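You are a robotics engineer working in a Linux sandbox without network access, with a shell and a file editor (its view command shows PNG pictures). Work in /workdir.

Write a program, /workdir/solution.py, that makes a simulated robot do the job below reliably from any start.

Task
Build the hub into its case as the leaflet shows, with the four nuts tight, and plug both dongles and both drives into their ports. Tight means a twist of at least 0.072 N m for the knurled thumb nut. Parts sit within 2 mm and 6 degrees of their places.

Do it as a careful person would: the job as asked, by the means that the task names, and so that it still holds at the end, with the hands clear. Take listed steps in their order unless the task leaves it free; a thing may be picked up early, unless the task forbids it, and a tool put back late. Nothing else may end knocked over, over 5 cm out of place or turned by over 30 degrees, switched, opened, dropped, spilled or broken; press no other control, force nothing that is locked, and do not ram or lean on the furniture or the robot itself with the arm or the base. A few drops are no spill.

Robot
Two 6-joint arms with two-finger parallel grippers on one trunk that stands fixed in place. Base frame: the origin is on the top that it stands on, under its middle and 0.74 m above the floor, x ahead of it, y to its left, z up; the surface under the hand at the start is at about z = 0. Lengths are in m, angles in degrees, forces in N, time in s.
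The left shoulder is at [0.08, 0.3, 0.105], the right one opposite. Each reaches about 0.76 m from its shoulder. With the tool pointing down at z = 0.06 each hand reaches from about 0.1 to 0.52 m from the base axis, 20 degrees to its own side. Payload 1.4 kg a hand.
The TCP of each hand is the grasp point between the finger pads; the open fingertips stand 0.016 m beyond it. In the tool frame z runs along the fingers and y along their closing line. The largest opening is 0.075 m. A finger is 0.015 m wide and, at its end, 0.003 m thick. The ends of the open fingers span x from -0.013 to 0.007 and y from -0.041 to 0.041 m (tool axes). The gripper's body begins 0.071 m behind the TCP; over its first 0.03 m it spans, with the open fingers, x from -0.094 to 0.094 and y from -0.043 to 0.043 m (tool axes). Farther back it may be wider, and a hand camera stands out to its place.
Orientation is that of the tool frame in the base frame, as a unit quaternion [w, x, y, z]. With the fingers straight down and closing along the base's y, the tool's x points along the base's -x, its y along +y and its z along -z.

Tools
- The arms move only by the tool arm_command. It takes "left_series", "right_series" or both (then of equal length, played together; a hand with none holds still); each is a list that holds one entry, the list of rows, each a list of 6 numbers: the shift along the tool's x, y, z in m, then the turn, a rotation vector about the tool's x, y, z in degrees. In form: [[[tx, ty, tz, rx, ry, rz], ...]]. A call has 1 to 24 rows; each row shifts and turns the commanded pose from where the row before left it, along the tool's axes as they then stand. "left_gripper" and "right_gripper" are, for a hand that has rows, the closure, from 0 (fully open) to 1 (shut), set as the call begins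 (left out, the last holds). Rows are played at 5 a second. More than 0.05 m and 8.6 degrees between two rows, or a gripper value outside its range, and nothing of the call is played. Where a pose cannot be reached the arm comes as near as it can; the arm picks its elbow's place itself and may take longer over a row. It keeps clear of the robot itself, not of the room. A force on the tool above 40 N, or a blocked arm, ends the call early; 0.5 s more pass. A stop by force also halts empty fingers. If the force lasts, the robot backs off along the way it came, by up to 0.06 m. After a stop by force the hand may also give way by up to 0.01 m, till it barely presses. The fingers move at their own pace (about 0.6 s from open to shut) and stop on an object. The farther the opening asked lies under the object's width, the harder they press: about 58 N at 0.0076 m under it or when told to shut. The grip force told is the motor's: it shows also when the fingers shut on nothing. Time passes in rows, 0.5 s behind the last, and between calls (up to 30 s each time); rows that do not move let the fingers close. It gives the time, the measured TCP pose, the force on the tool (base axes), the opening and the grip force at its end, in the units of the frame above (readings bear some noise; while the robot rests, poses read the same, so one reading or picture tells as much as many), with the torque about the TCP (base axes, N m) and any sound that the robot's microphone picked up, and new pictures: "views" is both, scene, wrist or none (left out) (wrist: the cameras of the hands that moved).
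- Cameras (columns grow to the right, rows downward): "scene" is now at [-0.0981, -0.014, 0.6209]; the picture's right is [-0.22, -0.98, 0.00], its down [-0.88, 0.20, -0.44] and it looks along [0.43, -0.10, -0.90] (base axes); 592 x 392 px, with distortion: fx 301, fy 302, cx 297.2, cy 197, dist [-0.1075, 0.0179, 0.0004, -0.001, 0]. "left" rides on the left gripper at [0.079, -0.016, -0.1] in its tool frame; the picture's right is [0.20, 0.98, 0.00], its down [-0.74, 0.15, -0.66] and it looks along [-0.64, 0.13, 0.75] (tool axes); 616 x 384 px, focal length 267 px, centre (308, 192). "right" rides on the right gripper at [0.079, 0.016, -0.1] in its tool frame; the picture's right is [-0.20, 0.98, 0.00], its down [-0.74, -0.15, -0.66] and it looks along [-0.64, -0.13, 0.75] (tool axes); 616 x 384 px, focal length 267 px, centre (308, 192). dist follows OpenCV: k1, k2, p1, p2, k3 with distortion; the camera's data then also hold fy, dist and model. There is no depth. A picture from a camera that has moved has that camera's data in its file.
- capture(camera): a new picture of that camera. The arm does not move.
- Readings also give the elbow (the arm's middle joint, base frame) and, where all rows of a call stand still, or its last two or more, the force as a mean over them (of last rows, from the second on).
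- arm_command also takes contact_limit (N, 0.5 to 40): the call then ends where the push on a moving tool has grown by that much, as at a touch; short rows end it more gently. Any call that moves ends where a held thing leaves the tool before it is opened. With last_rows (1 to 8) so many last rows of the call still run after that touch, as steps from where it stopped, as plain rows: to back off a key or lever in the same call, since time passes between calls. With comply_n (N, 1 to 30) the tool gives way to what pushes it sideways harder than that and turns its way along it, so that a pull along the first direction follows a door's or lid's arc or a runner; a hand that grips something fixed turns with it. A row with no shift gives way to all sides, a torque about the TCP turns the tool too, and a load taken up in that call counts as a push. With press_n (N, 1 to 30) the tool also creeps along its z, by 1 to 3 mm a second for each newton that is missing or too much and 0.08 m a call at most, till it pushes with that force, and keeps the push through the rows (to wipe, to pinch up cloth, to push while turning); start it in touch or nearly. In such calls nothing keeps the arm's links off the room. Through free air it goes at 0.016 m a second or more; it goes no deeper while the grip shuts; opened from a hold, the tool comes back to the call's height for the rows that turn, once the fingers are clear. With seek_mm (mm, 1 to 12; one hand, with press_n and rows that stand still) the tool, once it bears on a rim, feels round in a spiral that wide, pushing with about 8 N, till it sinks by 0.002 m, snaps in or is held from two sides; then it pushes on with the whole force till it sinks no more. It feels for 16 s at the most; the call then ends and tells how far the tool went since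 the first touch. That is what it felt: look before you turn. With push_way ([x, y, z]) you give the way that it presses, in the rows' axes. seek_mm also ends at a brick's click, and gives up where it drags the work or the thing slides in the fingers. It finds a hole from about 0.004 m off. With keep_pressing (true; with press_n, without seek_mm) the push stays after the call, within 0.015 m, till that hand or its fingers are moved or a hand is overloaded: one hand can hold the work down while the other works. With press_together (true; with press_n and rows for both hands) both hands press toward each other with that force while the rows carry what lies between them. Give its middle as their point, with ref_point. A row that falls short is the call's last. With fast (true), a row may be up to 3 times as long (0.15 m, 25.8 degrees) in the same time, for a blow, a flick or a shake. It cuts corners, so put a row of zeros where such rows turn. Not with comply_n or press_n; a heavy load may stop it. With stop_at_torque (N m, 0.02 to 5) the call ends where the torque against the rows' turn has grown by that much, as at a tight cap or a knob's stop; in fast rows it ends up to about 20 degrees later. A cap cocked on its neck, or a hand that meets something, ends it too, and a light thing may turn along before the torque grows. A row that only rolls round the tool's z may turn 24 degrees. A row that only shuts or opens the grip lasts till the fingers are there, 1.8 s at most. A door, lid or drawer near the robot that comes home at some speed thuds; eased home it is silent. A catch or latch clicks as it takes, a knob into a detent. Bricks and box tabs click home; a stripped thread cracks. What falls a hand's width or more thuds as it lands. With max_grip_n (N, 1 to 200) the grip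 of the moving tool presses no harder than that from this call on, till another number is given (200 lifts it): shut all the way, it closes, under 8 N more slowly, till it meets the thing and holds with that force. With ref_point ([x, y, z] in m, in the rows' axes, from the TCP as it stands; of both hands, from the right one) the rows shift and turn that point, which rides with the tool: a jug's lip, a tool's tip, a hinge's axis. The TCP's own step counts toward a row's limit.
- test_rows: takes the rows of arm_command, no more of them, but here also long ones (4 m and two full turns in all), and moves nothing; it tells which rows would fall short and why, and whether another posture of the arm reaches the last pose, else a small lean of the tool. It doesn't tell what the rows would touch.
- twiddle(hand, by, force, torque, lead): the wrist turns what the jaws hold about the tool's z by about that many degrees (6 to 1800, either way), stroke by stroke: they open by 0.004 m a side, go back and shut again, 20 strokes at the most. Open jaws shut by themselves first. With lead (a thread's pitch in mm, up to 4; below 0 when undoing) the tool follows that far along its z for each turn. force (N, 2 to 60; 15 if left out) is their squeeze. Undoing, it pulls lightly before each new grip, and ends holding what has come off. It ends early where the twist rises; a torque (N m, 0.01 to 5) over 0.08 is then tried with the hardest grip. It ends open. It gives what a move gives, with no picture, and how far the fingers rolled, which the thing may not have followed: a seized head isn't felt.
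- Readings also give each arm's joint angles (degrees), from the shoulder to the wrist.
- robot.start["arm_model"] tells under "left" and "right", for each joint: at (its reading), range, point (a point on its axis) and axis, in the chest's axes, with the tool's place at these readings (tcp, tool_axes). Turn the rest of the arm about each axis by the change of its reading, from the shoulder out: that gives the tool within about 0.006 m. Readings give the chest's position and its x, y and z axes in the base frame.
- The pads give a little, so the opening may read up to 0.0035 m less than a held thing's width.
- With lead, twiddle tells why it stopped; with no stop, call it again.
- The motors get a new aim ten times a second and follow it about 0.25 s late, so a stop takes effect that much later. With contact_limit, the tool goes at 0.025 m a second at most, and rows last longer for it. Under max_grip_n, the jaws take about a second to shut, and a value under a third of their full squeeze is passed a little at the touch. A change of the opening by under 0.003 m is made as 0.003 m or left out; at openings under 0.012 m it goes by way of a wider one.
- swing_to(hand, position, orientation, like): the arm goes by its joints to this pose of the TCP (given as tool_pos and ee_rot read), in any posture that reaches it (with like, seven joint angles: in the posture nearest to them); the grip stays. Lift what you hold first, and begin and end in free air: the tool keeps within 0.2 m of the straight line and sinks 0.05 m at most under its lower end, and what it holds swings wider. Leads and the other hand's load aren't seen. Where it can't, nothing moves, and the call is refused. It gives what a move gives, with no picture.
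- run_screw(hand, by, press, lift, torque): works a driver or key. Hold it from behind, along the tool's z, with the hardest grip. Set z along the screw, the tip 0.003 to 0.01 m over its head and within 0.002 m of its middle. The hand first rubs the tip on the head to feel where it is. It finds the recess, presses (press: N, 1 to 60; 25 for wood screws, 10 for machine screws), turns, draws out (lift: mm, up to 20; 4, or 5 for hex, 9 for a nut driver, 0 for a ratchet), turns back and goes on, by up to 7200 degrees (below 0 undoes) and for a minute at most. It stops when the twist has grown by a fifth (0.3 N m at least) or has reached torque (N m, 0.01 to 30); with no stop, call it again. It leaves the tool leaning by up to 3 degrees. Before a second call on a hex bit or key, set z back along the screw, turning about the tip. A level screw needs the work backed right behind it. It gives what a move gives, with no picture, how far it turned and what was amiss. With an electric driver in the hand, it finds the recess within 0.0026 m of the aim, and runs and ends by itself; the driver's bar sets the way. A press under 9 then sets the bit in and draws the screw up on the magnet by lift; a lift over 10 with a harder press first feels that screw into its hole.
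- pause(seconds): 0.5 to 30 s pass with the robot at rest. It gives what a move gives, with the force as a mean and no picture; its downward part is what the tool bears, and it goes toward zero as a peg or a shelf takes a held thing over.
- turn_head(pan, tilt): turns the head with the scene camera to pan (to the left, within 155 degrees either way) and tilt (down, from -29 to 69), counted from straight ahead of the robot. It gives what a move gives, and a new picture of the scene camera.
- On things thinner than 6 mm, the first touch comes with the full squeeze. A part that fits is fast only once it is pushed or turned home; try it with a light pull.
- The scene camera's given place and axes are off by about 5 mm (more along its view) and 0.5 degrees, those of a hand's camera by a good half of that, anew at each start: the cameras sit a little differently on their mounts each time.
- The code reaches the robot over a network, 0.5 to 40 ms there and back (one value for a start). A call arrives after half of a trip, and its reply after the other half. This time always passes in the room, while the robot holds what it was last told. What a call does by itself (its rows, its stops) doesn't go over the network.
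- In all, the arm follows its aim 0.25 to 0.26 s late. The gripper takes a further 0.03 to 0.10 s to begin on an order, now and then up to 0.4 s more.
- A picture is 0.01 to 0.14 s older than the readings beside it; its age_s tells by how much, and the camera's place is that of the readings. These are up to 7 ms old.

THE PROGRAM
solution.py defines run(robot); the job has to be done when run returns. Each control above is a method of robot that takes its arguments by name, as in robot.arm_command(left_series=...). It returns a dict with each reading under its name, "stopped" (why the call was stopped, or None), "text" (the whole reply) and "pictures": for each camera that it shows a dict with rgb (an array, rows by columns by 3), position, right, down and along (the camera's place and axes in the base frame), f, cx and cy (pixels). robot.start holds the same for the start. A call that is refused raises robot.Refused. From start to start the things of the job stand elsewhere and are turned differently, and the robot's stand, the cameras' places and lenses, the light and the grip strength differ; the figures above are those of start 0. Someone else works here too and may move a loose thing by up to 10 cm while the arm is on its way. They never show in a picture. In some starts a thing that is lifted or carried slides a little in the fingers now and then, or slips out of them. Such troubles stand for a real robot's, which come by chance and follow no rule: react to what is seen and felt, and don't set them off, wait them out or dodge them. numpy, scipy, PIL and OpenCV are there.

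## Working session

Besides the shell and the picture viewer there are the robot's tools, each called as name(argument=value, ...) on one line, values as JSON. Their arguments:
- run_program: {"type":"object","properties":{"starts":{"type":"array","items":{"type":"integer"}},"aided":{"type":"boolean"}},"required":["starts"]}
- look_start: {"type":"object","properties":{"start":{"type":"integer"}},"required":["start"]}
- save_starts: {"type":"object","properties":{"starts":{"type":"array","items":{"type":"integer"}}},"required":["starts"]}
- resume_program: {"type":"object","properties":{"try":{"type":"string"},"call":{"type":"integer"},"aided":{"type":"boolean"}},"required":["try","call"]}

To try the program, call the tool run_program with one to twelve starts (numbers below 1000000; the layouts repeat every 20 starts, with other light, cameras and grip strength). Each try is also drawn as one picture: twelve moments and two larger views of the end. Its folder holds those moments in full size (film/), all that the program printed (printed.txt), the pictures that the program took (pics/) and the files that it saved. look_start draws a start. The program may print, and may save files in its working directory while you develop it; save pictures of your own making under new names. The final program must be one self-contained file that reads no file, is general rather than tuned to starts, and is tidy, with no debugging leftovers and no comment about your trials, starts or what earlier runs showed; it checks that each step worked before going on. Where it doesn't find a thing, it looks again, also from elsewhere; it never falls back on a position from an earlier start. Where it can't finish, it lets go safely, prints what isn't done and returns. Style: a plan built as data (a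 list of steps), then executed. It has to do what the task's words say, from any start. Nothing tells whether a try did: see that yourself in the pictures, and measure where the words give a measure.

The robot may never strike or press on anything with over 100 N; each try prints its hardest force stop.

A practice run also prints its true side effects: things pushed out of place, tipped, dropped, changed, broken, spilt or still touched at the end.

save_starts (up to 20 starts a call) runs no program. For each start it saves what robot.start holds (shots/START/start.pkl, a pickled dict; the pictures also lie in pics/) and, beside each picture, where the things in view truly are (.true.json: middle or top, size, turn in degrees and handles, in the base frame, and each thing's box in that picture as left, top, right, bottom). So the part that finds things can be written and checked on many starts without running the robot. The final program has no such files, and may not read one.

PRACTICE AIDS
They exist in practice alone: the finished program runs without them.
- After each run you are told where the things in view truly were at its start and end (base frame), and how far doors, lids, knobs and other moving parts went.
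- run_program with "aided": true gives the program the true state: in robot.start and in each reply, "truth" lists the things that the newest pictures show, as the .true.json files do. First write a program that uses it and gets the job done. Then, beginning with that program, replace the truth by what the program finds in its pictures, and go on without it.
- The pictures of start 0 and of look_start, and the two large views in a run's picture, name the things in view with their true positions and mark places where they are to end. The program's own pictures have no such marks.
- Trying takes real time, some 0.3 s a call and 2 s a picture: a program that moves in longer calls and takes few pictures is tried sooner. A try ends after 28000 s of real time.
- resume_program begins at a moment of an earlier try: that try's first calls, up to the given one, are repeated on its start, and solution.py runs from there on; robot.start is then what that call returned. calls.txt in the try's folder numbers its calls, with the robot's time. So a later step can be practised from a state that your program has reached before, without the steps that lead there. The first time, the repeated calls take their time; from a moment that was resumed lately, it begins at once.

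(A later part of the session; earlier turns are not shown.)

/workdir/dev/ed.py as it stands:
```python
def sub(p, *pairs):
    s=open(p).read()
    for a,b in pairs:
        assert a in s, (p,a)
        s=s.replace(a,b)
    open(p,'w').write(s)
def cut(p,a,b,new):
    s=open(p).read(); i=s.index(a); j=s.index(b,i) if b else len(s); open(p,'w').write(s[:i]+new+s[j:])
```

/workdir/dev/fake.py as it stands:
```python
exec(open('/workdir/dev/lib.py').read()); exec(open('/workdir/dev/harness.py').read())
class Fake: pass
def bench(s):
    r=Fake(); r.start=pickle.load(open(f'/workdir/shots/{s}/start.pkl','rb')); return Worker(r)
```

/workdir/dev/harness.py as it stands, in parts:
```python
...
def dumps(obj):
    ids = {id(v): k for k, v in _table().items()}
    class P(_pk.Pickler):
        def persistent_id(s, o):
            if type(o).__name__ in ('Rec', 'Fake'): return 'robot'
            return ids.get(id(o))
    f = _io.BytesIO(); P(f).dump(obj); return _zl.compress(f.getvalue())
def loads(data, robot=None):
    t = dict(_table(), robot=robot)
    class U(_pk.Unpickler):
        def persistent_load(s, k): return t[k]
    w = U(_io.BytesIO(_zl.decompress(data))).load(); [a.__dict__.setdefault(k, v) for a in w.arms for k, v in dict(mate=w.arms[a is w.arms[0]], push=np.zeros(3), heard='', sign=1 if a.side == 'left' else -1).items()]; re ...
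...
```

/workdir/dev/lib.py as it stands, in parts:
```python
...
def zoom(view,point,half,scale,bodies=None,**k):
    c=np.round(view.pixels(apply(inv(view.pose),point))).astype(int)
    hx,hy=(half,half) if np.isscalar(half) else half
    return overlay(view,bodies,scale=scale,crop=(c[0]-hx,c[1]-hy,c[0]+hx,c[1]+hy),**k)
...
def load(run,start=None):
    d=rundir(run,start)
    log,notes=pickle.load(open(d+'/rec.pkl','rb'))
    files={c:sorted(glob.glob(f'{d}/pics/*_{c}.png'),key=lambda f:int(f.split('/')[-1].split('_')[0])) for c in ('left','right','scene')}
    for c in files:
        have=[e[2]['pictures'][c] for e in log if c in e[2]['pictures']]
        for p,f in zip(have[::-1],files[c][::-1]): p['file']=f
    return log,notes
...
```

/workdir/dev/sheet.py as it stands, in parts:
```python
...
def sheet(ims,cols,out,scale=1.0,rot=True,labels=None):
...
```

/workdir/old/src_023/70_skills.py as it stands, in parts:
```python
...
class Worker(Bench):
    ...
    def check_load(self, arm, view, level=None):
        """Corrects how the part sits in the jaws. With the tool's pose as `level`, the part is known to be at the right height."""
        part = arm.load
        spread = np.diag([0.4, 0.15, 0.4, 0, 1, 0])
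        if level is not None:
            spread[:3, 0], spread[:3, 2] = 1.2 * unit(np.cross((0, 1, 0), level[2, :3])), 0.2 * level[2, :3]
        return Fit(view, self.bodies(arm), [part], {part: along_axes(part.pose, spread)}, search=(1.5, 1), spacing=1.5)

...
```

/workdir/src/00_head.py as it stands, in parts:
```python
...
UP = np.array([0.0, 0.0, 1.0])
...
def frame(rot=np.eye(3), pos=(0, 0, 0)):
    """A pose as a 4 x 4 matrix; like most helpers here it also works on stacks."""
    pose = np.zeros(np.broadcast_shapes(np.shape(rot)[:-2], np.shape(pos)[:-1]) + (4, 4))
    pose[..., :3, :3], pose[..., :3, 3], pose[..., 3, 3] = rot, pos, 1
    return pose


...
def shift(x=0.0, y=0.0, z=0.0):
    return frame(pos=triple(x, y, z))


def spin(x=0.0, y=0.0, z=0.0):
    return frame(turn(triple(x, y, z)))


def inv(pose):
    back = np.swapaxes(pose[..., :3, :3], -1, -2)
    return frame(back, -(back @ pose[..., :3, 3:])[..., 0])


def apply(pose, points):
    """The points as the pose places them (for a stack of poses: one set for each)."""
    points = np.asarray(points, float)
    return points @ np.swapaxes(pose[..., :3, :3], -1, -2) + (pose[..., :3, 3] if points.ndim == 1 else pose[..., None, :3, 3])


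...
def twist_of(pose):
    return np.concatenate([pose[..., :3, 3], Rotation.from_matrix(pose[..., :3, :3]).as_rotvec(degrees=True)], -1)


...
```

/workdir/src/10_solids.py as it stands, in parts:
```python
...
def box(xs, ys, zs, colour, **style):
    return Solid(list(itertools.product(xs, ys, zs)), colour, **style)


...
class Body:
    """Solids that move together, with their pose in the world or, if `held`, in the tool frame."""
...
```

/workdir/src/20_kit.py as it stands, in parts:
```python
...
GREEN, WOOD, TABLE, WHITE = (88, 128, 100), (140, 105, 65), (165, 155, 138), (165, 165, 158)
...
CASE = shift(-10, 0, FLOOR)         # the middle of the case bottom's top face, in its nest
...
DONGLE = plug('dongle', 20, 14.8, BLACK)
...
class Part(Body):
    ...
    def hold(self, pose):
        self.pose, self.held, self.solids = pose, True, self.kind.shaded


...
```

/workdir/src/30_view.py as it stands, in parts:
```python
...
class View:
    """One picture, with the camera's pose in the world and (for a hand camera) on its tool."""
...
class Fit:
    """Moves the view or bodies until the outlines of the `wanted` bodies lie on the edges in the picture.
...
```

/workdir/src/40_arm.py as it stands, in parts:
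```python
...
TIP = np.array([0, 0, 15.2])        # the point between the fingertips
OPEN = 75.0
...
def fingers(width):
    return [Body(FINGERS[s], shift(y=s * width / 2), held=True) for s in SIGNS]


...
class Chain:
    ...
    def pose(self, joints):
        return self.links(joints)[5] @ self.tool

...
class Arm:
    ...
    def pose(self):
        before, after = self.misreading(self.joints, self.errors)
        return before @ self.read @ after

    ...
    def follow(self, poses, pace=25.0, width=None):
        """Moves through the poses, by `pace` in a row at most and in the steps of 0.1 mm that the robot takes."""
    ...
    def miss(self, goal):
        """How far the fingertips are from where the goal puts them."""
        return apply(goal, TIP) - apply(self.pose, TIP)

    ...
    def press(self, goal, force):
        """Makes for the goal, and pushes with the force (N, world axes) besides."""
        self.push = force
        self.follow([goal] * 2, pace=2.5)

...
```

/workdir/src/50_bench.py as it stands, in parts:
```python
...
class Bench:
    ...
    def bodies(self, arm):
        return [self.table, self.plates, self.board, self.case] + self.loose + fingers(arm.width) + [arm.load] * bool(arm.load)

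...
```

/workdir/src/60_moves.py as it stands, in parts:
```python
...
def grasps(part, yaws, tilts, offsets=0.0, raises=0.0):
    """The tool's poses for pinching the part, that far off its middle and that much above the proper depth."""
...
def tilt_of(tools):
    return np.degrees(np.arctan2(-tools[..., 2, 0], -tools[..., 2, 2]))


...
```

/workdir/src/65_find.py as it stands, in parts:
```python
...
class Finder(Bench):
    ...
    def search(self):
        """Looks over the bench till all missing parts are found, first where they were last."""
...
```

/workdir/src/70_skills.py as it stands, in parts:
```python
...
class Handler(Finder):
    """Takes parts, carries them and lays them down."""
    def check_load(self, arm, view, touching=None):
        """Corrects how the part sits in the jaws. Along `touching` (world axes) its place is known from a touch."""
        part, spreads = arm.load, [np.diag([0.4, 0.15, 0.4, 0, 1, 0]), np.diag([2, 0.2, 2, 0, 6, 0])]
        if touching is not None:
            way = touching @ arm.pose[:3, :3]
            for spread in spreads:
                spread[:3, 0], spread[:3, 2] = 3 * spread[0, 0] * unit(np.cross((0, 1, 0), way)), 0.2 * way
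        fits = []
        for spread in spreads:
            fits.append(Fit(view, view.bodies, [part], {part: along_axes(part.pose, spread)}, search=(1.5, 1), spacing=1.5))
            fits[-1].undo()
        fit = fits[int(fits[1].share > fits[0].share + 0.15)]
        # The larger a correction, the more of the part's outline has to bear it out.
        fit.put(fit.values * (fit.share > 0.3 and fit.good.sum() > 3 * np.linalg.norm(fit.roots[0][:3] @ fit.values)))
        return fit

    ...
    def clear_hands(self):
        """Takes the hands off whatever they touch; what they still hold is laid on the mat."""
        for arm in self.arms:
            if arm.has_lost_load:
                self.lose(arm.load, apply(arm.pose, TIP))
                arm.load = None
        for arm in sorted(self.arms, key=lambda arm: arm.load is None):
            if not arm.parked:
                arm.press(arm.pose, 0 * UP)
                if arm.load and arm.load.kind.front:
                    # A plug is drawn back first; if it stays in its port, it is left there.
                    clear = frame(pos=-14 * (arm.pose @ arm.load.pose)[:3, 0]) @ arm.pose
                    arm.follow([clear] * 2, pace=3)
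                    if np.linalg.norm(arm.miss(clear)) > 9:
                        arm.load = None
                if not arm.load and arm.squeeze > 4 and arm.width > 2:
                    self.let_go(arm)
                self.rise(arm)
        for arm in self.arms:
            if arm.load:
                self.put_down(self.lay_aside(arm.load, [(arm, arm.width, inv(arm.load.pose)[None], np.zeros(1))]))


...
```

View /tmp/s.png

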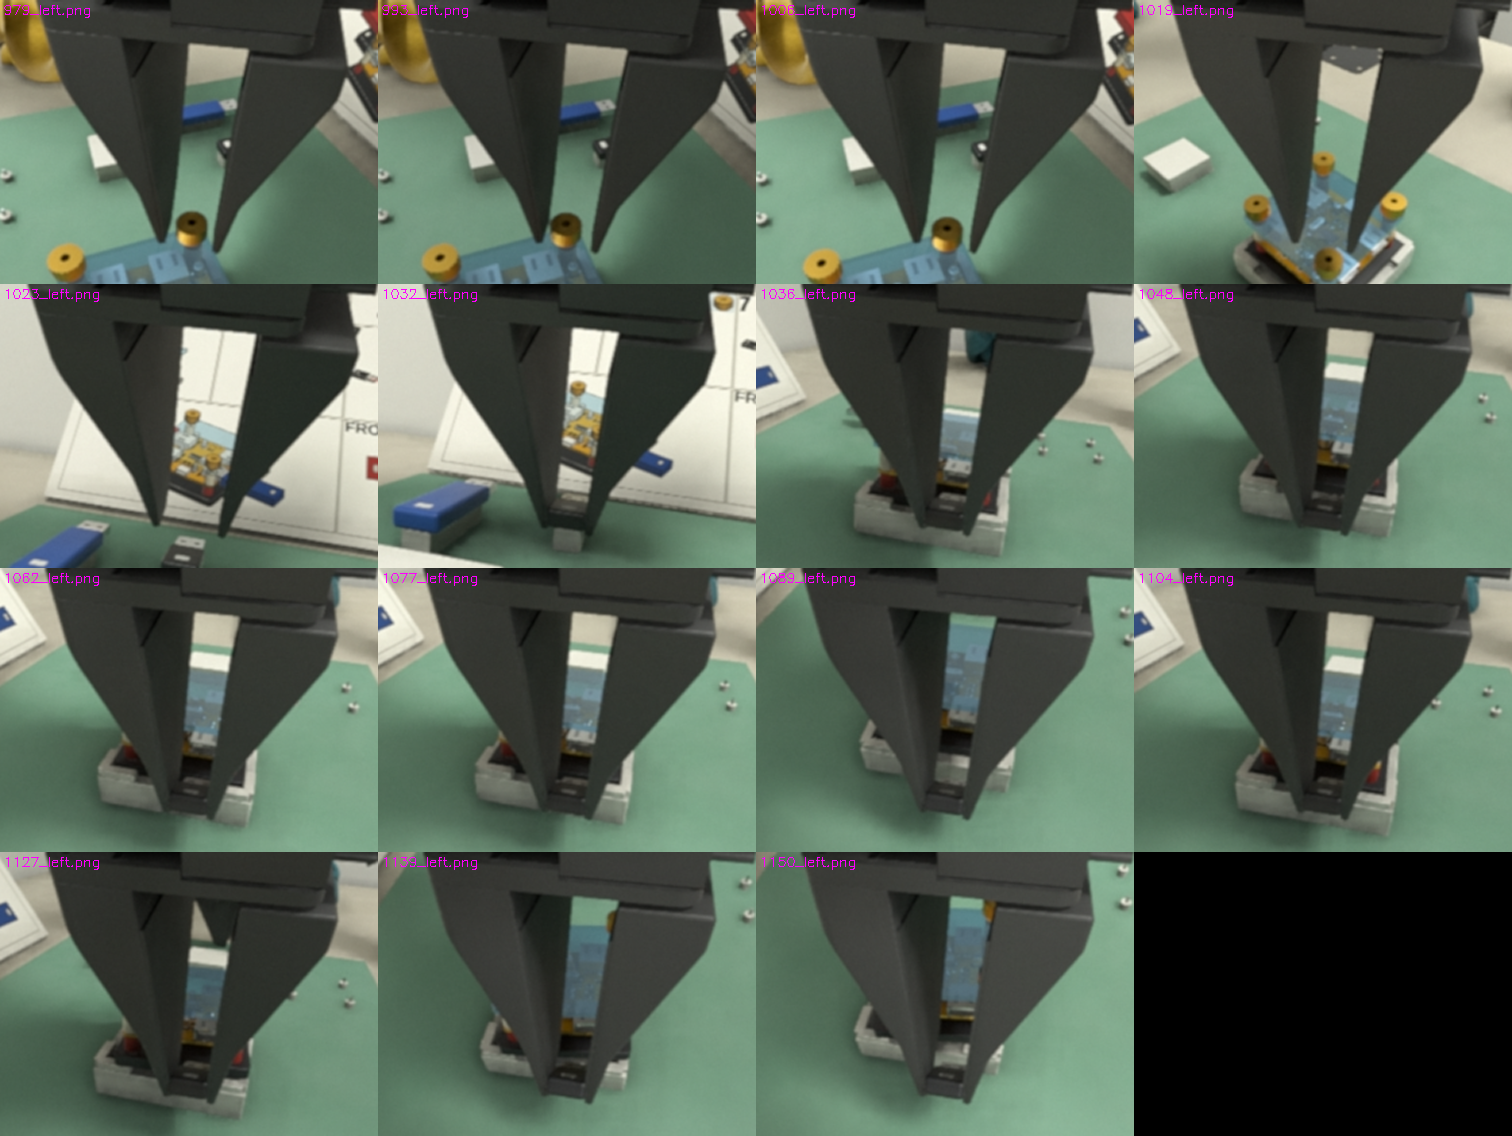

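```bash
cd /workdir; OMP_NUM_THREADS=1 timeout 100 python3 dev/replan.py 14,15 045_start222 045_start216 045_start218 045_start223| sed 's/  */ /g; s/\[ /[/g' | cut -c1-150; cat > /tmp/st.py <<'EOF'
import re,glob,collections,numpy as np
rows=[]
for f in sorted(glob.glob('runs/04[1-6]*/log.txt')):
    cur=None
    for l in open(f):
        l=re.sub(r'\[\s+','[',l)
        m=re.search(r'pick (dongle|red drive|blue drive) (\w+) \[(.*?)\] lean (\S+) yaw,tilt \[(.*?)\] -> \[(.*?)\] \[(.*?)\] merit (\S+)',l)
        if m:
            goal=[float(x) for x in m[6].split()]; yt=[float(x) for x in m[7].split()]
            cur=dict(f=f[5:17],kind=m[1][:4],tilt=round(yt[1]),pecks=0,p=[],bad='') if goal[2]>30 else None
            if cur: rows.append(cur)
        elif ' pick ' in l or 'STEP' in l: cur=None
        elif cur:
            if ' peck ' in l: cur['pecks']+=1
            if 'RETRY' in l: cur['bad']=l.strip()[-30:]; cur=None; continue
            m=re.search(r'load note (\d+) share (\S+) n (\d+) \[.*?\] \[(.*?)\]',l)
            if m: cur['p'].append((round(float(m[4].split()[4]),1),float(m[2]),int(m[3]),int(m[1])))
by=collections.defaultdict(list)
for r in rows: by[r['kind'],r['tilt']].append(r)
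for k in sorted(by): print(k,len(by[k]),'pecks',[r['pecks'] for r in by[k]],'maxpitch',[round(float(np.abs(np.cumsum([p[0] for p in r['p']])).max()),0) for r in by[k] if r['p']])
for r in rows:
    if r['p'] and np.abs(np.cumsum([p[0] for p in r['p']])).max()>5: print(r['f'],r['kind'],r['tilt'],r['pecks'],r['bad'],[p[:3] for p in r['p'][:6]],r['p'][0][3])
EOF
python3 /tmp/st.py | sed 's/\.0,/,/g; s/\.0\]/]/g; s/, /,/g' | cut -c1-260
```

```text
same
same
same
same
same
same
same
same
('blue',0) 3 pecks [1,1,2] maxpitch [1,0,0]
('blue',2) 1 pecks [1] maxpitch [1]
('blue',25) 21 pecks [1,1,2,2,0,2,2,1,1,2,1,1,1,2,2,4,1,1,1,1,2] maxpitch [0,1,1,2,2,1,1,0,0,0,0,1,1,1,0,2,1,1,1,1,1]
('blue',30) 1 pecks [3] maxpitch [1]
('blue',38) 2 pecks [1,0] maxpitch [0,6]
('dong',30) 2 pecks [1,1] maxpitch [0,1]
('dong',34) 23 pecks [1,1,1,1,1,2,0,1,2,5,1,1,2,2,2,2,2,1,1,1,1,1,1] maxpitch [1,1,1,1,1,1,0,1,1,1,1,1,1,3,2,1,1,1,2,1,2,1,1]
('dong',38) 42 pecks [3,2,1,1,0,1,2,0,0,0,3,1,2,1,2,0,1,1,1,1,1,3,2,6,1,2,3,5,1,1,1,1,2,1,1,1,1,2,1,3,1,1] maxpitch [1,1,0,1,0,0,1,1,0,0,1,2,1,1,1,0,1,0,1,0,0,2,0,1,0,0,1,1,1,0,0,1,2,1,1,1,1,1,1,1,0,0]
('red ',0) 1 pecks [1] maxpitch [0]
('red ',10) 1 pecks [1] maxpitch [0]
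('red ',15) 1 pecks [1] maxpitch [0]
('red ',20) 1 pecks [1] maxpitch [0]
('red ',25) 27 pecks [0,1,0,1,0,1,2,2,0,1,1,1,1,2,1,1,1,1,1,1,1,1,1,1,1,1,3] maxpitch [0,1,3,0,1,1,0,0,1,1,0,1,0,1,1,0,1,1,1,1,1,2,0,1,1,1]
('red ',30) 2 pecks [0,0] maxpitch [0,2]
('red ',38) 1 pecks [1] maxpitch [2]
042_start210 blue 38 0  [(6.4,0.52,30)] 271
```

```bash
cd /workdir; sed -n 100,150p src/40_arm.py; cat > dev/refit282.py <<'EOF'
exec(open('/workdir/dev/fake.py').read())
D='/workdir/runs/054_start282/pics/'
def view_of(n):
    p=json.load(open(f'{D}{n}_left.json')); p['rgb']=cv2.imread(f'{D}{n}_left.png')[:,:,::-1].copy(); return View(p)
w=loads(open(glob.glob('/workdir/runs/045_start222/state_14_*.bin')[0],'rb').read()); arm=w.arms[0]
backdrop = Body([box((-900, 100), (-900, 900), (60, 61), TABLE, sharp=False)])
v=view_of(1023); v.pose=arm.mount.copy(); pair=[Body(f.solids,f.pose) for f in fingers(22.8)]
f=Fit(v,pair+[backdrop],pair,{v:(2,2,4,.2,.2,.2)},(14,9,5,3,2),gap=2); mount=v.pose; print('mount',f.share,mount[:3,3]-arm.mount[:3,3])
part=[p for p in w.loose if p.kind is DONGLE and p.pose[1,3]>0][0]
ims=[]
for n in (1032,1036,1048,1062,1104,1139):
    v=view_of(n); v.mount=mount
    held=Part(DONGLE,part.pose); held.hold(inv(inv(part.pose)@grasps(part,np.array([0.]),np.array([34.]))[0]))
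    B=fingers(13.3)+[held]; v.pose=frame()
    for b in (None,B): ims.append(zoom(v,apply(inv(mount),TIP+(-4,0,-3)),(26,30),6,b and b+[Body([box((-900, 100), (-900, 900), (60, 61), TABLE, sharp=False)],held=True)]))
sheet(ims,4,'/tmp/s.png')
EOF
OMP_NUM_THREADS=1 timeout 100 python3 dev/refit282.py
```

```text
    PICTURE_NOISE = np.diag([0.15, 0.15, 0.15, 0.05, 0.05, 0.05]) ** 2

    def __init__(self, robot, side, base):
        self.robot, self.side, self.base = robot, side, base
        self.sign = 1 if side == 'left' else -1
        self.chain = Chain(robot.start, side)
        self.errors, self.doubt = self.USUAL.copy(), np.diag(self.SPREAD ** 2)
        self.joints, self.slack = self.chain.at, np.zeros(6)
        self.mate, self.load, self.parked, self.asked_width, self.heard = None, None, False, OPEN, ''
        self.take(robot.start)
        self.restart()
        self.mount = inv(self.read) @ View(robot.start['pictures'][side]).given

    def take(self, reply):
        w, x, y, z = reply[f'{self.side}_ee_rot']
        self.read = frame(Rotation.from_quat([x, y, z, w]).as_matrix(), 1000 * np.array(reply[f'{self.side}_tool_pos']))
        self.width, self.squeeze = 1000 * reply[f'{self.side}_grip_width'], reply[f'{self.side}_finger_force']
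        self.force, self.torque = (self.base[:3, :3] @ reply[f'{self.side}_wrist_{name}'] for name in ('force', 'torque'))
        joints = self.chain.solve(self.read)
        change, self.joints = joints - self.joints, joints
        self.slack = np.clip(self.slack - change, -self.PLAY, self.PLAY)
        kept = np.ones(len(self.errors))
        kept[self.PASSING] = np.exp(-np.abs(change) / 0.5)
        self.errors = self.errors * kept
        self.doubt = self.doubt * np.outer(kept, kept) + np.diag((1 - kept ** 2) * self.SPREAD ** 2)
        return reply

    def torques(self, joints):
        return self.chain.torques(joints, -self.push @ self.base[:3, :3])

    def misreading(self, joints, errors):
        """The true pose is the first of these poses, times the read one, times the second."""
        bent = joints + self.slack + errors[..., self.OFFSET] + errors[..., self.PASSING] + errors[..., self.SAG] * self.torques(joints).sum(0)
        foot = frame(pos=self.chain.points[0])
        return (self.base @ foot @ twist(errors[..., self.FOOT]) @ inv(foot),
                inv(self.chain.pose(joints)) @ self.chain.pose(bent) @ twist(errors[..., self.TOOL]))

    @property
    def pose(self):
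        before, after = self.misreading(self.joints, self.errors)
        return before @ self.read @ after

    @property
    def foot(self):
        return apply(self.base, self.chain.points[0])

    def command_for(self, pose):
        """What to ask of the robot so that the tool comes to this pose and exerts its `push` there."""
        joints = self.joints_for(pose)
        for _ in range(2):
            before, after = self.misreading(joints, self.errors)
mount 0.865546218487395 [ 3.76  0.44 -1.36]
```

View /tmp/s.png

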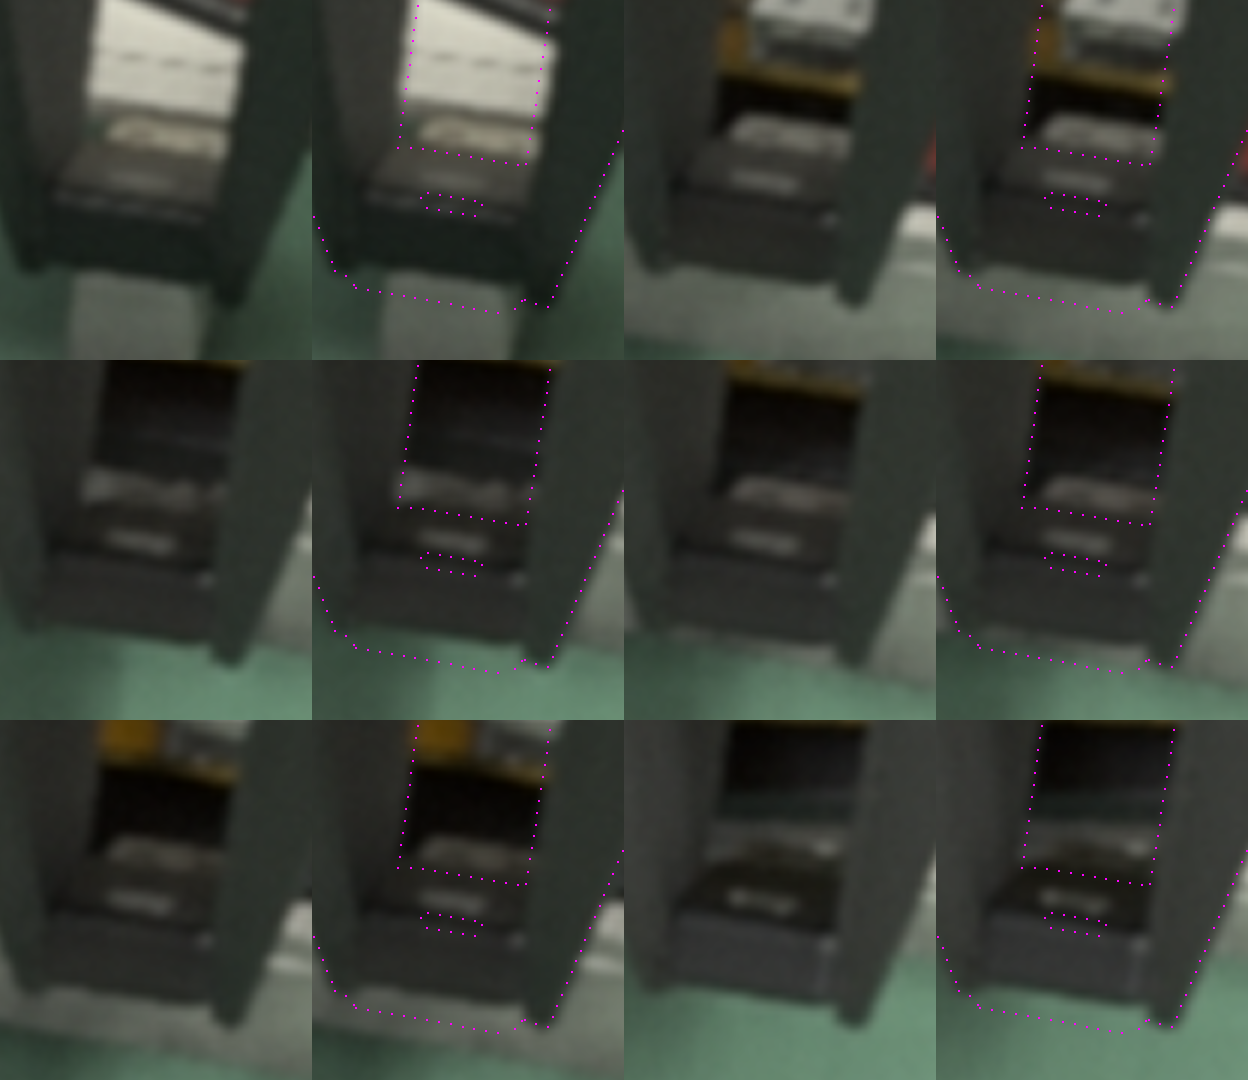

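```bash
cd /workdir; sed -n 252,318p src/40_arm.py; ls runs/054_start282/pics/*.png | sed 's/.*\///' | sort -t_ -k1 -n | head -8 | tr '\n' ' '
cat > dev/refit282.py <<'EOF'
exec(open('/workdir/dev/fake.py').read())
D='/workdir/runs/054_start282/pics/'
def view_of(n):
    p=json.load(open(f'{D}{n}_left.json')); p['rgb']=cv2.imread(f'{D}{n}_left.png')[:,:,::-1].copy(); return View(p)
w=loads(open(glob.glob('/workdir/runs/045_start222/state_14_*.bin')[0],'rb').read()); arm=w.arms[0]
backdrop = Body([box((-900, 100), (-900, 900), (60, 61), TABLE, sharp=False)])
ns=sorted(int(f.split('/')[-1].split('_')[0]) for f in glob.glob(D+'*_left.png')); ns=[n for n in ns if n>0][:3]
mount=bench(2).arms[0].mount; spread=(2,2,4,.2,.2,.2)
for n,(width,reaches) in zip(ns,((OPEN-0.1,(14,9,5,3,2)),(12,(4,3,2)),(40,(3,2)))):
    v=view_of(n); v.pose=mount; pair=[Body(f.solids,f.pose) for f in fingers(width)]
    f=Fit(v,pair+[backdrop],pair,{v:spread},reaches,gap=2); mount,spread=v.pose,f.roots[0]@np.linalg.cholesky(f.covariance); print('mount',n,f.share,mount[:3,3])
part=[p for p in w.loose if p.kind is DONGLE and p.pose[1,3]>0][0]; w.loose.remove(part)
goal=grasps(part,np.array([0.]),np.array([34.]))[0]
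views=[]
for n in (1032,1036,1048,1062,1077):
    v=view_of(n); v.mount=mount; v.pose=arm.base@v.given; arm.width=13.3; arm.load=None; w.case.pose=CASE
    B=w.bodies(arm); marks=[w.board,w.case]+w.loose
    for sp in ((8,8,8,3,3,3),(2,2,2,1,1,1)): f=Fit(v,B,marks,{v:sp},search=(6,4,2,1))
    T=v.pose@inv(mount); print(n,'placed',f.share,len(f.good),'tilt',tilt_of(T),'tip',apply(T,TIP),'goal tip',apply(goal,TIP)); views.append(v)
pickle.dump(dumps((w,part,goal,views)),open('/tmp/282.pkl','wb'))
EOF
OMP_NUM_THREADS=1 timeout 200 python3 dev/refit282.py
```

```text
        """How hard (N m) the hand twists clockwise, as seen from above: the mean of its reading and of what the wrist's lag tells."""
        lag = self.sign * (self.joints - self.chain.solve(self.command))[5]
        return (self.torque[2] + lag / self.GIVE[5]) / 2

    def restart(self):
        """Counts further moves from where the hand is."""
        self.command, self.trim, self.push = self.read, np.zeros(3), np.zeros(3)

    def follow(self, poses, pace=25.0, width=None):
        """Moves through the poses, by `pace` in a row at most and in the steps of 0.1 mm that the robot takes."""
        rows, command = [], self.command
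        for pose in poses:
            wanted = self.command_for(frame(pos=self.trim) @ pose)
            change = twist_of(inv(command) @ wanted)
            for left in range(int(max(np.linalg.norm(change[:3]) / pace, np.linalg.norm(change[3:]) / 8)) + 1, 0, -1):
                rows.append(np.round(twist_of(inv(command) @ wanted) / left, 1))
                command = command @ twist(rows[-1])
        for first in range(0, len(rows), 24):
            self.play(rows[first:first + 24], width)

    def miss(self, goal):
        """How far the fingertips are from where the goal puts them."""
        return apply(goal, TIP) - apply(self.pose, TIP)

    def approach(self, goal, back):
        """Comes to the goal from `back` till it ends in line with it: coming the same way, the joints lag the same."""
        way = unit(back)
        for gain, across in zip((0.9, 0.7, 0.5, 0.4, 0.3, 0.3, 0.3), (0.45, 0.45, 0.45, 0.7, 0.8, 0.9, 1)):
            self.follow([frame(pos=back) @ goal] * 2 + [goal] * 2, pace=2.5)
            miss = self.miss(goal)
            along = miss @ way
            if np.linalg.norm(miss - along * way) < across and abs(along) < 2:
                return
            miss, along = np.clip(miss, -3, 3), np.clip(along, -3, 3)
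            self.trim = self.trim + gain * (miss - np.clip(along, -0.8, 0.8) * way)

    def settle(self, goal, within=0.7):
        """Goes to a pose nearby and shakes the friction out of the joints, lest the hand jump later. Tells whether the way was free."""
        trim = self.trim
        for _ in range(3):
            self.follow([goal, *shift(z=[2.6, -2.2, 1.8, -1.4, 1, -0.6, 0.3, 0]) @ goal], pace=5)
            miss = self.miss(goal)
            self.trim = self.trim + 0.8 * miss
            if np.linalg.norm(miss) < within:
                break
        free = self.trim[2] > trim[2] - 6
        if not free:
            self.trim = trim
        return free

    def press(self, goal, force):
        """Makes for the goal, and pushes with the force (N, world axes) besides."""
        self.push = force
        self.follow([goal] * 2, pace=2.5)

    def relax(self):
        """Ends a push, if there is one."""
        if self.push.any():
            with contextlib.suppress(Trouble):
                self.press(self.pose, 0 * UP)

    def grip(self, width):
        self.play([np.zeros(6)], width)


000_left.png 000_right.png 000_scene.png 002_left.png 004_left.png 006_left.png 012_left.png 016_left.png Traceback (most recent call last):
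  File "/workdir/dev/refit282.py", line 10, in <module>
    v=view_of(n); v.pose=mount; pair=[Body(f.solids,f.pose) for f in fingers(width)]
  File "/workdir/dev/refit282.py", line 4, in view_of
    p=json.load(open(f'{D}{n}_left.json')); p['rgb']=cv2.imread(f'{D}{n}_left.png')[:,:,::-1].copy(); return View(p)
                ~~~~^^^^^^^^^^^^^^^^^^^^^
FileNotFoundError: [Errno 2] No such file or directory: '/workdir/runs/054_start282/pics/2_left.json'
```

```bash
cd /workdir; sed -i "s/{D}{n}_left/{D}{n:03d}_left/g" dev/refit282.py; OMP_NUM_THREADS=1 timeout 200 python3 dev/refit282.py
```

```text
mount 2 0.9470588235294117 [ 79.56 -16.46 -99.58]
mount 4 0.9795918367346939 [ 79.6  -16.36 -99.66]
mount 6 0.9672131147540983 [ 79.63 -16.38 -99.66]
1032 placed 0.5430016863406408 590 tilt 36.1825499192376 tip [ 72.24 111.36  18.96] goal tip [ 72.81 110.    21.34]
1036 placed 0.7842401500938087 530 tilt 21.892725245253942 tip [-21.9   56.42  40.  ] goal tip [ 72.81 110.    21.34]
1048 placed 0.8222698072805139 464 tilt 11.982918630714162 tip [-18.37  56.98  34.81] goal tip [ 72.81 110.    21.34]
1062 placed 0.8220338983050848 469 tilt 12.436906016817852 tip [-21.73  54.75  37.09] goal tip [ 72.81 110.    21.34]
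1077 placed 0.7974137931034483 461 tilt 12.362516949787791 tip [-22.57  55.45  36.28] goal tip [ 72.81 110.    21.34]
```

```bash
cd /workdir; cat > dev/refit282b.py <<'EOF'
exec(open('/workdir/dev/fake.py').read())
w,part,goal,views=loads(pickle.load(open('/tmp/282.pkl','rb'))); arm=w.arms[0]
nominal=inv(goal)@part.pose
class A: pass
def run(check,e,fwd,pitch):
    held=Part(DONGLE,part.pose); held.hold(nominal); arm.load=held; arm.width=13.3
    held.pose=inv(goal)@shift(fwd,0,e)@part.pose@spin(y=pitch); a=A(); a.load=held; out=[]
    for k,v in enumerate(views[:4]):
        v.bodies=w.bodies(arm); a.pose=v.pose@inv(v.mount)
        f=check(w,a,v,UP if k==0 else None)
        t=twist_of(inv(nominal)@held.pose); out.append('%4.1f %4.1f %5.1f (%.2f)'%(t[0],t[2],t[4],f.share))
    print('%4.1f %4.1f %2d:'%(e,fwd,pitch),' | '.join(out),flush=True)
for e,fwd,pitch in ((2.2,0,0),(1,0,0),(0,0,0),(-1,0,0),(0,1.5,2),(0,-1.5,-2),(3.5,0,0),(4.5,0,0)): run(Handler.check_load.__closure__ and Handler.check_load or Handler.check_load,e,fwd,pitch)
EOF
OMP_NUM_THREADS=1 timeout 200 python3 dev/refit282b.py
```

```text
Traceback (most recent call last):
  File "/workdir/dev/refit282b.py", line 2, in <module>
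    w,part,goal,views=loads(pickle.load(open('/tmp/282.pkl','rb'))); arm=w.arms[0]
                      ~~~~~^^^^^^^^^^^^^^^^^^^^^^^^^^^^^^^^^^^^^^^^
  File "<string>", line 24, in loads
AttributeError: 'tuple' object has no attribute 'arms'
```

```bash
cd /workdir; sed -i "s/pickle.dump(dumps((w,part,goal,views))/w.extra=(part,goal,views); pickle.dump(dumps(w)/" dev/refit282.py; sed -i "s/^w,part,goal,views=loads(pickle.load(open('\/tmp\/282.pkl','rb')));/w=loads(pickle.load(open('\/tmp\/282.pkl','rb'))); part,goal,views=w.extra;/; s/Handler.check_load.__closure__ and Handler.check_load or Handler.check_load/Handler.check_load/" dev/refit282b.py; OMP_NUM_THREADS=1 timeout 200 python3 dev/refit282.py >/dev/null;  OMP_NUM_THREADS=1 timeout 200 python3 dev/refit282b.py
```

```text
 2.2  0.0  0:  0.2  2.2   0.0 (0.38) |  0.2  1.8   2.7 (0.82) |  0.2  1.9   2.8 (0.74) |  0.2  1.8   3.3 (0.85)
 1.0  0.0  0:  2.0  0.9   3.3 (0.38) |  2.1  1.1   2.8 (0.81) |  2.1  1.1   2.6 (0.78) |  2.1  1.1   3.0 (0.81)
 0.0  0.0  0:  1.7  0.1  -0.7 (0.31) |  2.2  1.0   2.2 (0.83) |  2.2  1.1   2.4 (0.78) |  2.2  1.0   2.9 (0.81)
-1.0  0.0  0:  0.0 -1.0   0.0 (0.41) |  1.7  1.2   2.8 (0.84) |  1.7  1.3   2.7 (0.78) |  1.7  1.2   3.1 (0.82)
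 0.0  1.5  2:  3.3  0.1   1.7 (0.31) |  3.5  0.5   2.3 (0.83) |  3.6  0.6   2.3 (0.76) |  3.5  0.5   2.7 (0.81)
 0.0 -1.5 -2: -0.1  0.1  -2.9 (0.30) |  1.2  1.4   2.9 (0.82) |  1.3  1.5   2.8 (0.77) |  1.2  1.4   3.2 (0.85)
 3.5  0.0  0: -0.9  3.5  -9.8 (0.62) | -1.2  4.3 -20.1 (0.62) | -1.1  4.3 -20.0 (0.32) | -1.1  4.3 -20.0 (0.32)
 4.5  0.0  0: -3.8  4.6  -8.2 (0.52) | -3.1  5.0 -19.0 (0.60) | -3.1  5.0 -19.0 (0.27) | -1.8  8.8 -26.7 (0.49)
```

```bash
cd /workdir; cat > /tmp/e.py <<'EOF'
exec(open('/workdir/dev/ed.py').read())
sub('src/70_skills.py',
("""        part, spreads = arm.load, [np.diag([0.4, 0.15, 0.4, 0, 1, 0]), np.diag([2, 0.2, 2, 0, 6, 0])]
""","""        part, pitch = arm.load, 1 if arm.load.kind.front else 6     # a plug's flat sides keep it at the angle at which it lay
        spreads = [np.diag([0.4, 0.15, 0.4, 0, 1, 0]), np.diag([2, 0.2, 2, 0, pitch, 0])]
"""),
("""                arm.press(arm.pose, 0 * UP)
                if arm.load and arm.load.kind.front:
""","""                with contextlib.suppress(Trouble):
                    arm.press(arm.pose, 0 * UP)
                if arm.load and arm.load.kind.front:
"""),
("""                    arm.follow([clear] * 2, pace=3)
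                    if np.linalg.norm(arm.miss(clear)) > 9:
""","""                    with contextlib.suppress(Trouble):
                        arm.follow([clear] * 2, pace=3)
                    if np.linalg.norm(arm.miss(clear)) > 9:
"""))
EOF
python3 /tmp/e.py; sed -i 's/(3.5,0,0),(4.5,0,0))/(3.5,0,0),(4.5,0,0),(3.5,-2,-2),(3.5,2,2),(5.5,0,0))/; s/views\[:4\]/views/' dev/refit282b.py; OMP_NUM_THREADS=1 timeout 200 python3 dev/refit282b.py
```

```text
 2.2  0.0  0:  0.2  2.2   0.0 (0.38) |  0.2  1.8   2.7 (0.82) |  0.2  1.9   2.8 (0.74) |  0.2  1.8   3.3 (0.85) |  0.1  1.7   3.0 (0.93)
 1.0  0.0  0: -0.0  1.0   0.0 (0.21) |  0.3  1.7   2.5 (0.82) |  0.4  1.8   2.7 (0.74) |  0.4  1.7   3.3 (0.85) |  0.4  1.6   3.0 (0.93)
 0.0  0.0  0:  1.7  0.1  -0.7 (0.31) |  2.2  1.0   2.2 (0.83) |  2.2  1.1   2.4 (0.78) |  2.2  1.0   2.9 (0.81) |  2.2  1.0   2.8 (0.81)
-1.0  0.0  0:  0.0 -1.0   0.0 (0.31) |  2.8  0.8   2.3 (0.80) |  2.8  0.9   2.3 (0.75) |  2.8  0.8   2.8 (0.81) |  2.8  0.7   2.6 (0.84)
 0.0  1.5  2:  3.3  0.1   1.7 (0.31) |  3.5  0.5   2.3 (0.83) |  3.6  0.6   2.3 (0.76) |  3.5  0.5   2.7 (0.81) |  3.5  0.5   2.6 (0.82)
 0.0 -1.5 -2: -0.1  0.1  -2.9 (0.30) |  3.6  0.5   1.3 (0.75) |  3.6  0.6   2.0 (0.75) |  3.6  0.5   2.6 (0.81) |  3.6  0.5   2.6 (0.82)
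 3.5  0.0  0:  0.0  3.5   0.0 (0.25) | -0.4  2.1   2.9 (0.80) | -0.4  2.1   3.0 (0.72) | -0.4  2.0   3.5 (0.85) | -0.5  1.9   3.1 (0.91)
 4.5  0.0  0:  0.0  4.5   0.0 (0.29) | -0.7  2.3   2.8 (0.75) | -0.7  2.2   3.0 (0.75) | -0.7  2.2   3.5 (0.85) | -0.8  2.0   3.2 (0.93)
 3.5 -2.0 -2: -2.0  3.5  -2.0 (0.27) | -2.1  2.8   2.2 (0.54) | -2.0  2.7   2.9 (0.70) | -2.0  2.6   3.7 (0.85) | -2.1  2.5   3.3 (0.91)
 3.5  2.0  2:  2.0  3.5   2.0 (0.28) |  1.3  1.5   2.9 (0.85) |  1.3  1.5   2.8 (0.77) |  1.2  1.4   3.2 (0.83) |  1.2  1.3   2.9 (0.91)
 5.5  0.0  0:  0.0  5.5   0.0 (0.27) |  1.1  1.4   2.5 (0.82) |  1.2  1.5   2.7 (0.77) |  1.2  1.4   3.2 (0.86) |  1.1  1.4   2.9 (0.91)
```

```bash
cd /workdir; cat > /tmp/e.py <<'EOF'
exec(open('/workdir/dev/ed.py').read())
sub('src/70_skills.py',
("""        part, pitch = arm.load, 1 if arm.load.kind.front else 6     # a plug's flat sides keep it at the angle at which it lay
""","""        part = arm.load
        pitch = 1 if part.kind is DONGLE else 6     # a dongle is seen end on, so a shift is easily taken for a turn
"""))
EOF
python3 /tmp/e.py; OMP_NUM_THREADS=1 timeout 200 python3 dev/refit282b.py | sed -n '7,8p'; grep -nE '.{141,}' src/*.py | grep -v "say("
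```

```text
 3.5  0.0  0:  0.0  3.5   0.0 (0.25) | -0.4  2.1   2.9 (0.80) | -0.4  2.1   3.0 (0.72) | -0.4  2.0   3.5 (0.85) | -0.5  1.9   3.1 (0.91)
 4.5  0.0  0:  0.0  4.5   0.0 (0.29) | -0.7  2.3   2.8 (0.75) | -0.7  2.2   3.0 (0.75) | -0.7  2.2   3.5 (0.85) | -0.8  2.0   3.2 (0.93)
src/40_arm.py:13:BULK_POINTS = Solid([(x, y, z) for z, far, thick in ((-10, -28, 11), (-49, -63, 28)) for x in (far, 8) for y in (0, thick)], BLACK).dotted(4)
src/40_arm.py:132:        bent = joints + self.slack + errors[..., self.OFFSET] + errors[..., self.PASSING] + errors[..., self.SAG] * self.torques(joints).sum(0)
src/40_arm.py:192:        return np.c_[limits, (np.linalg.norm(away, axis=-1) - BULGES[:, 3]).min(-1) / 2, (np.linalg.norm(apart, axis=-1).min(-1) - 135) / 10]
src/65_find.py:167:        interest = 1 + sum(30 * np.exp(-(np.linalg.norm(spots - place, axis=1) / 90) ** 2) for _, place in self.missing if place is not None)
```

```bash
cd /workdir && awk 'length>140 {print FILENAME": "FNR": "length}' src/*.py && sed -n 10,16p src/40_arm.py && echo ---- && sed -n 126,136p src/40_arm.py && echo ---- && sed -n 186,195p src/40_arm.py && echo ---- && sed -n 162,171p src/65_find.py && cat dev/build.sh && diff -ru old/src_054 src
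```

```text
src/40_arm.py: 13: 141
src/40_arm.py: 132: 143
src/40_arm.py: 192: 141
src/65_find.py: 167: 141
               box((-60, 9), (-12 * s, 28 * s), (-80, -46), BLACK, sharp=False)] for s in SIGNS}
FINGER_POINTS = np.vstack([FINGERS[1][0].dotted(2), FINGERS[1][1].dotted(5)])
# The most room that the upper part of a finger may take, whose far side the hand's camera does not see.
BULK_POINTS = Solid([(x, y, z) for z, far, thick in ((-10, -28, 11), (-49, -63, 28)) for x in (far, 8) for y in (0, thick)], BLACK).dotted(4)
PALM_POINTS = np.vstack([triple(*grid(np.linspace(-94, 94, 20), np.linspace(-43, 43, 10), -71)),
                         triple(*grid((-94, 104), np.linspace(-43, 43, 6), (-85, -100, -125))),
                         [(x, y, z) for x, y in ring(60, count=12) for z in (-130, -165, -200)]])
----

    def torques(self, joints):
        return self.chain.torques(joints, -self.push @ self.base[:3, :3])

    def misreading(self, joints, errors):
        """The true pose is the first of these poses, times the read one, times the second."""
        bent = joints + self.slack + errors[..., self.OFFSET] + errors[..., self.PASSING] + errors[..., self.SAG] * self.torques(joints).sum(0)
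        foot = frame(pos=self.chain.points[0])
        return (self.base @ foot @ twist(errors[..., self.FOOT]) @ inv(foot),
                inv(self.chain.pose(joints)) @ self.chain.pose(bent) @ twist(errors[..., self.TOOL]))

----
        """How far each joint stays from its limits at these poses and, last, the hand from its own shoulder and the other one."""
        joints = self.joints_for(poses)
        limits = np.minimum(joints - self.chain.range[:, 0] - (0, 0, 12, 0, 8, 2), self.chain.range[:, 1] - joints - (0, 0, 15, 0, 8, 2))
        away = apply(poses, BULGES[:, :3]) - self.foot
        away[..., 2] = np.maximum(away[..., 2] - 36, 0)
        apart = (apply(poses, np.outer((0, -130, -260), UP)) - self.mate.foot)[..., :2]
        return np.c_[limits, (np.linalg.norm(away, axis=-1) - BULGES[:, 3]).min(-1) / 2, (np.linalg.norm(apart, axis=-1).min(-1) - 135) / 10]

    def camera_spread(self):
        """How far the camera may be off (the root of its covariance), and how the errors go with that."""
----
        return min(gaps, default=np.inf)

    def search(self):
        """Looks over the bench till all missing parts are found, first where they were last."""
        spots = triple(*grid(*(np.arange(low, high, 20) for low, high in (AREA + ((40, 20), (0, 0))).T)), MAT)
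        interest = 1 + sum(30 * np.exp(-(np.linalg.norm(spots - place, axis=1) / 90) ** 2) for _, place in self.missing if place is not None)
        checked = []
        for view in self.tour(spots, interest * np.ones(len(spots)), 22 if self.missing else 0, lowest=75):
            ground = Ground(view)
            for kind in dict(self.missing):
#!/bin/bash
# dev/build.sh [final | extra dev files ...]
cd /workdir
if [ "$1" = final ]; then cat src/*.py | grep -v '^ *say(' > solution.py; else cat src/*.py <(echo; echo) dev/harness.py "$@" > solution.py; fi
python -m py_compile solution.py && wc -l solution.py
diff -ru old/src_054/70_skills.py src/70_skills.py
--- old/src_054/70_skills.py	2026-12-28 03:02:32.304684394 +0000
+++ src/70_skills.py	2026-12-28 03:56:38.257613434 +0000
@@ -6,7 +6,9 @@
 
     def check_load(self, arm, view, touching=None):
         """Corrects how the part sits in the jaws. Along `touching` (world axes) its place is known from a touch."""
-        part, spreads = arm.load, [np.diag([0.4, 0.15, 0.4, 0, 1, 0]), np.diag([2, 0.2, 2, 0, 6, 0])]
+        part = arm.load
+        pitch = 1 if part.kind is DONGLE else 6     # a dongle is seen end on, so a shift is easily taken for a turn
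+        spreads = [np.diag([0.4, 0.15, 0.4, 0, 1, 0]), np.diag([2, 0.2, 2, 0, pitch, 0])]
         if touching is not None:
             way = touching @ arm.pose[:3, :3]
             for spread in spreads:
@@ -137,11 +139,13 @@
                 arm.load = None
         for arm in sorted(self.arms, key=lambda arm: arm.load is None):
             if not arm.parked:
-                arm.press(arm.pose, 0 * UP)
+                with contextlib.suppress(Trouble):
+                    arm.press(arm.pose, 0 * UP)
                 if arm.load and arm.load.kind.front:
                     # A plug is drawn back first; if it stays in its port, it is left there.
                     clear = frame(pos=-14 * (arm.pose @ arm.load.pose)[:3, 0]) @ arm.pose
-                    arm.follow([clear] * 2, pace=3)
+                    with contextlib.suppress(Trouble):
+                        arm.follow([clear] * 2, pace=3)
                     if np.linalg.norm(arm.miss(clear)) > 9:
                         arm.load = None
                 if not arm.load and arm.squeeze > 4 and arm.width > 2:
```

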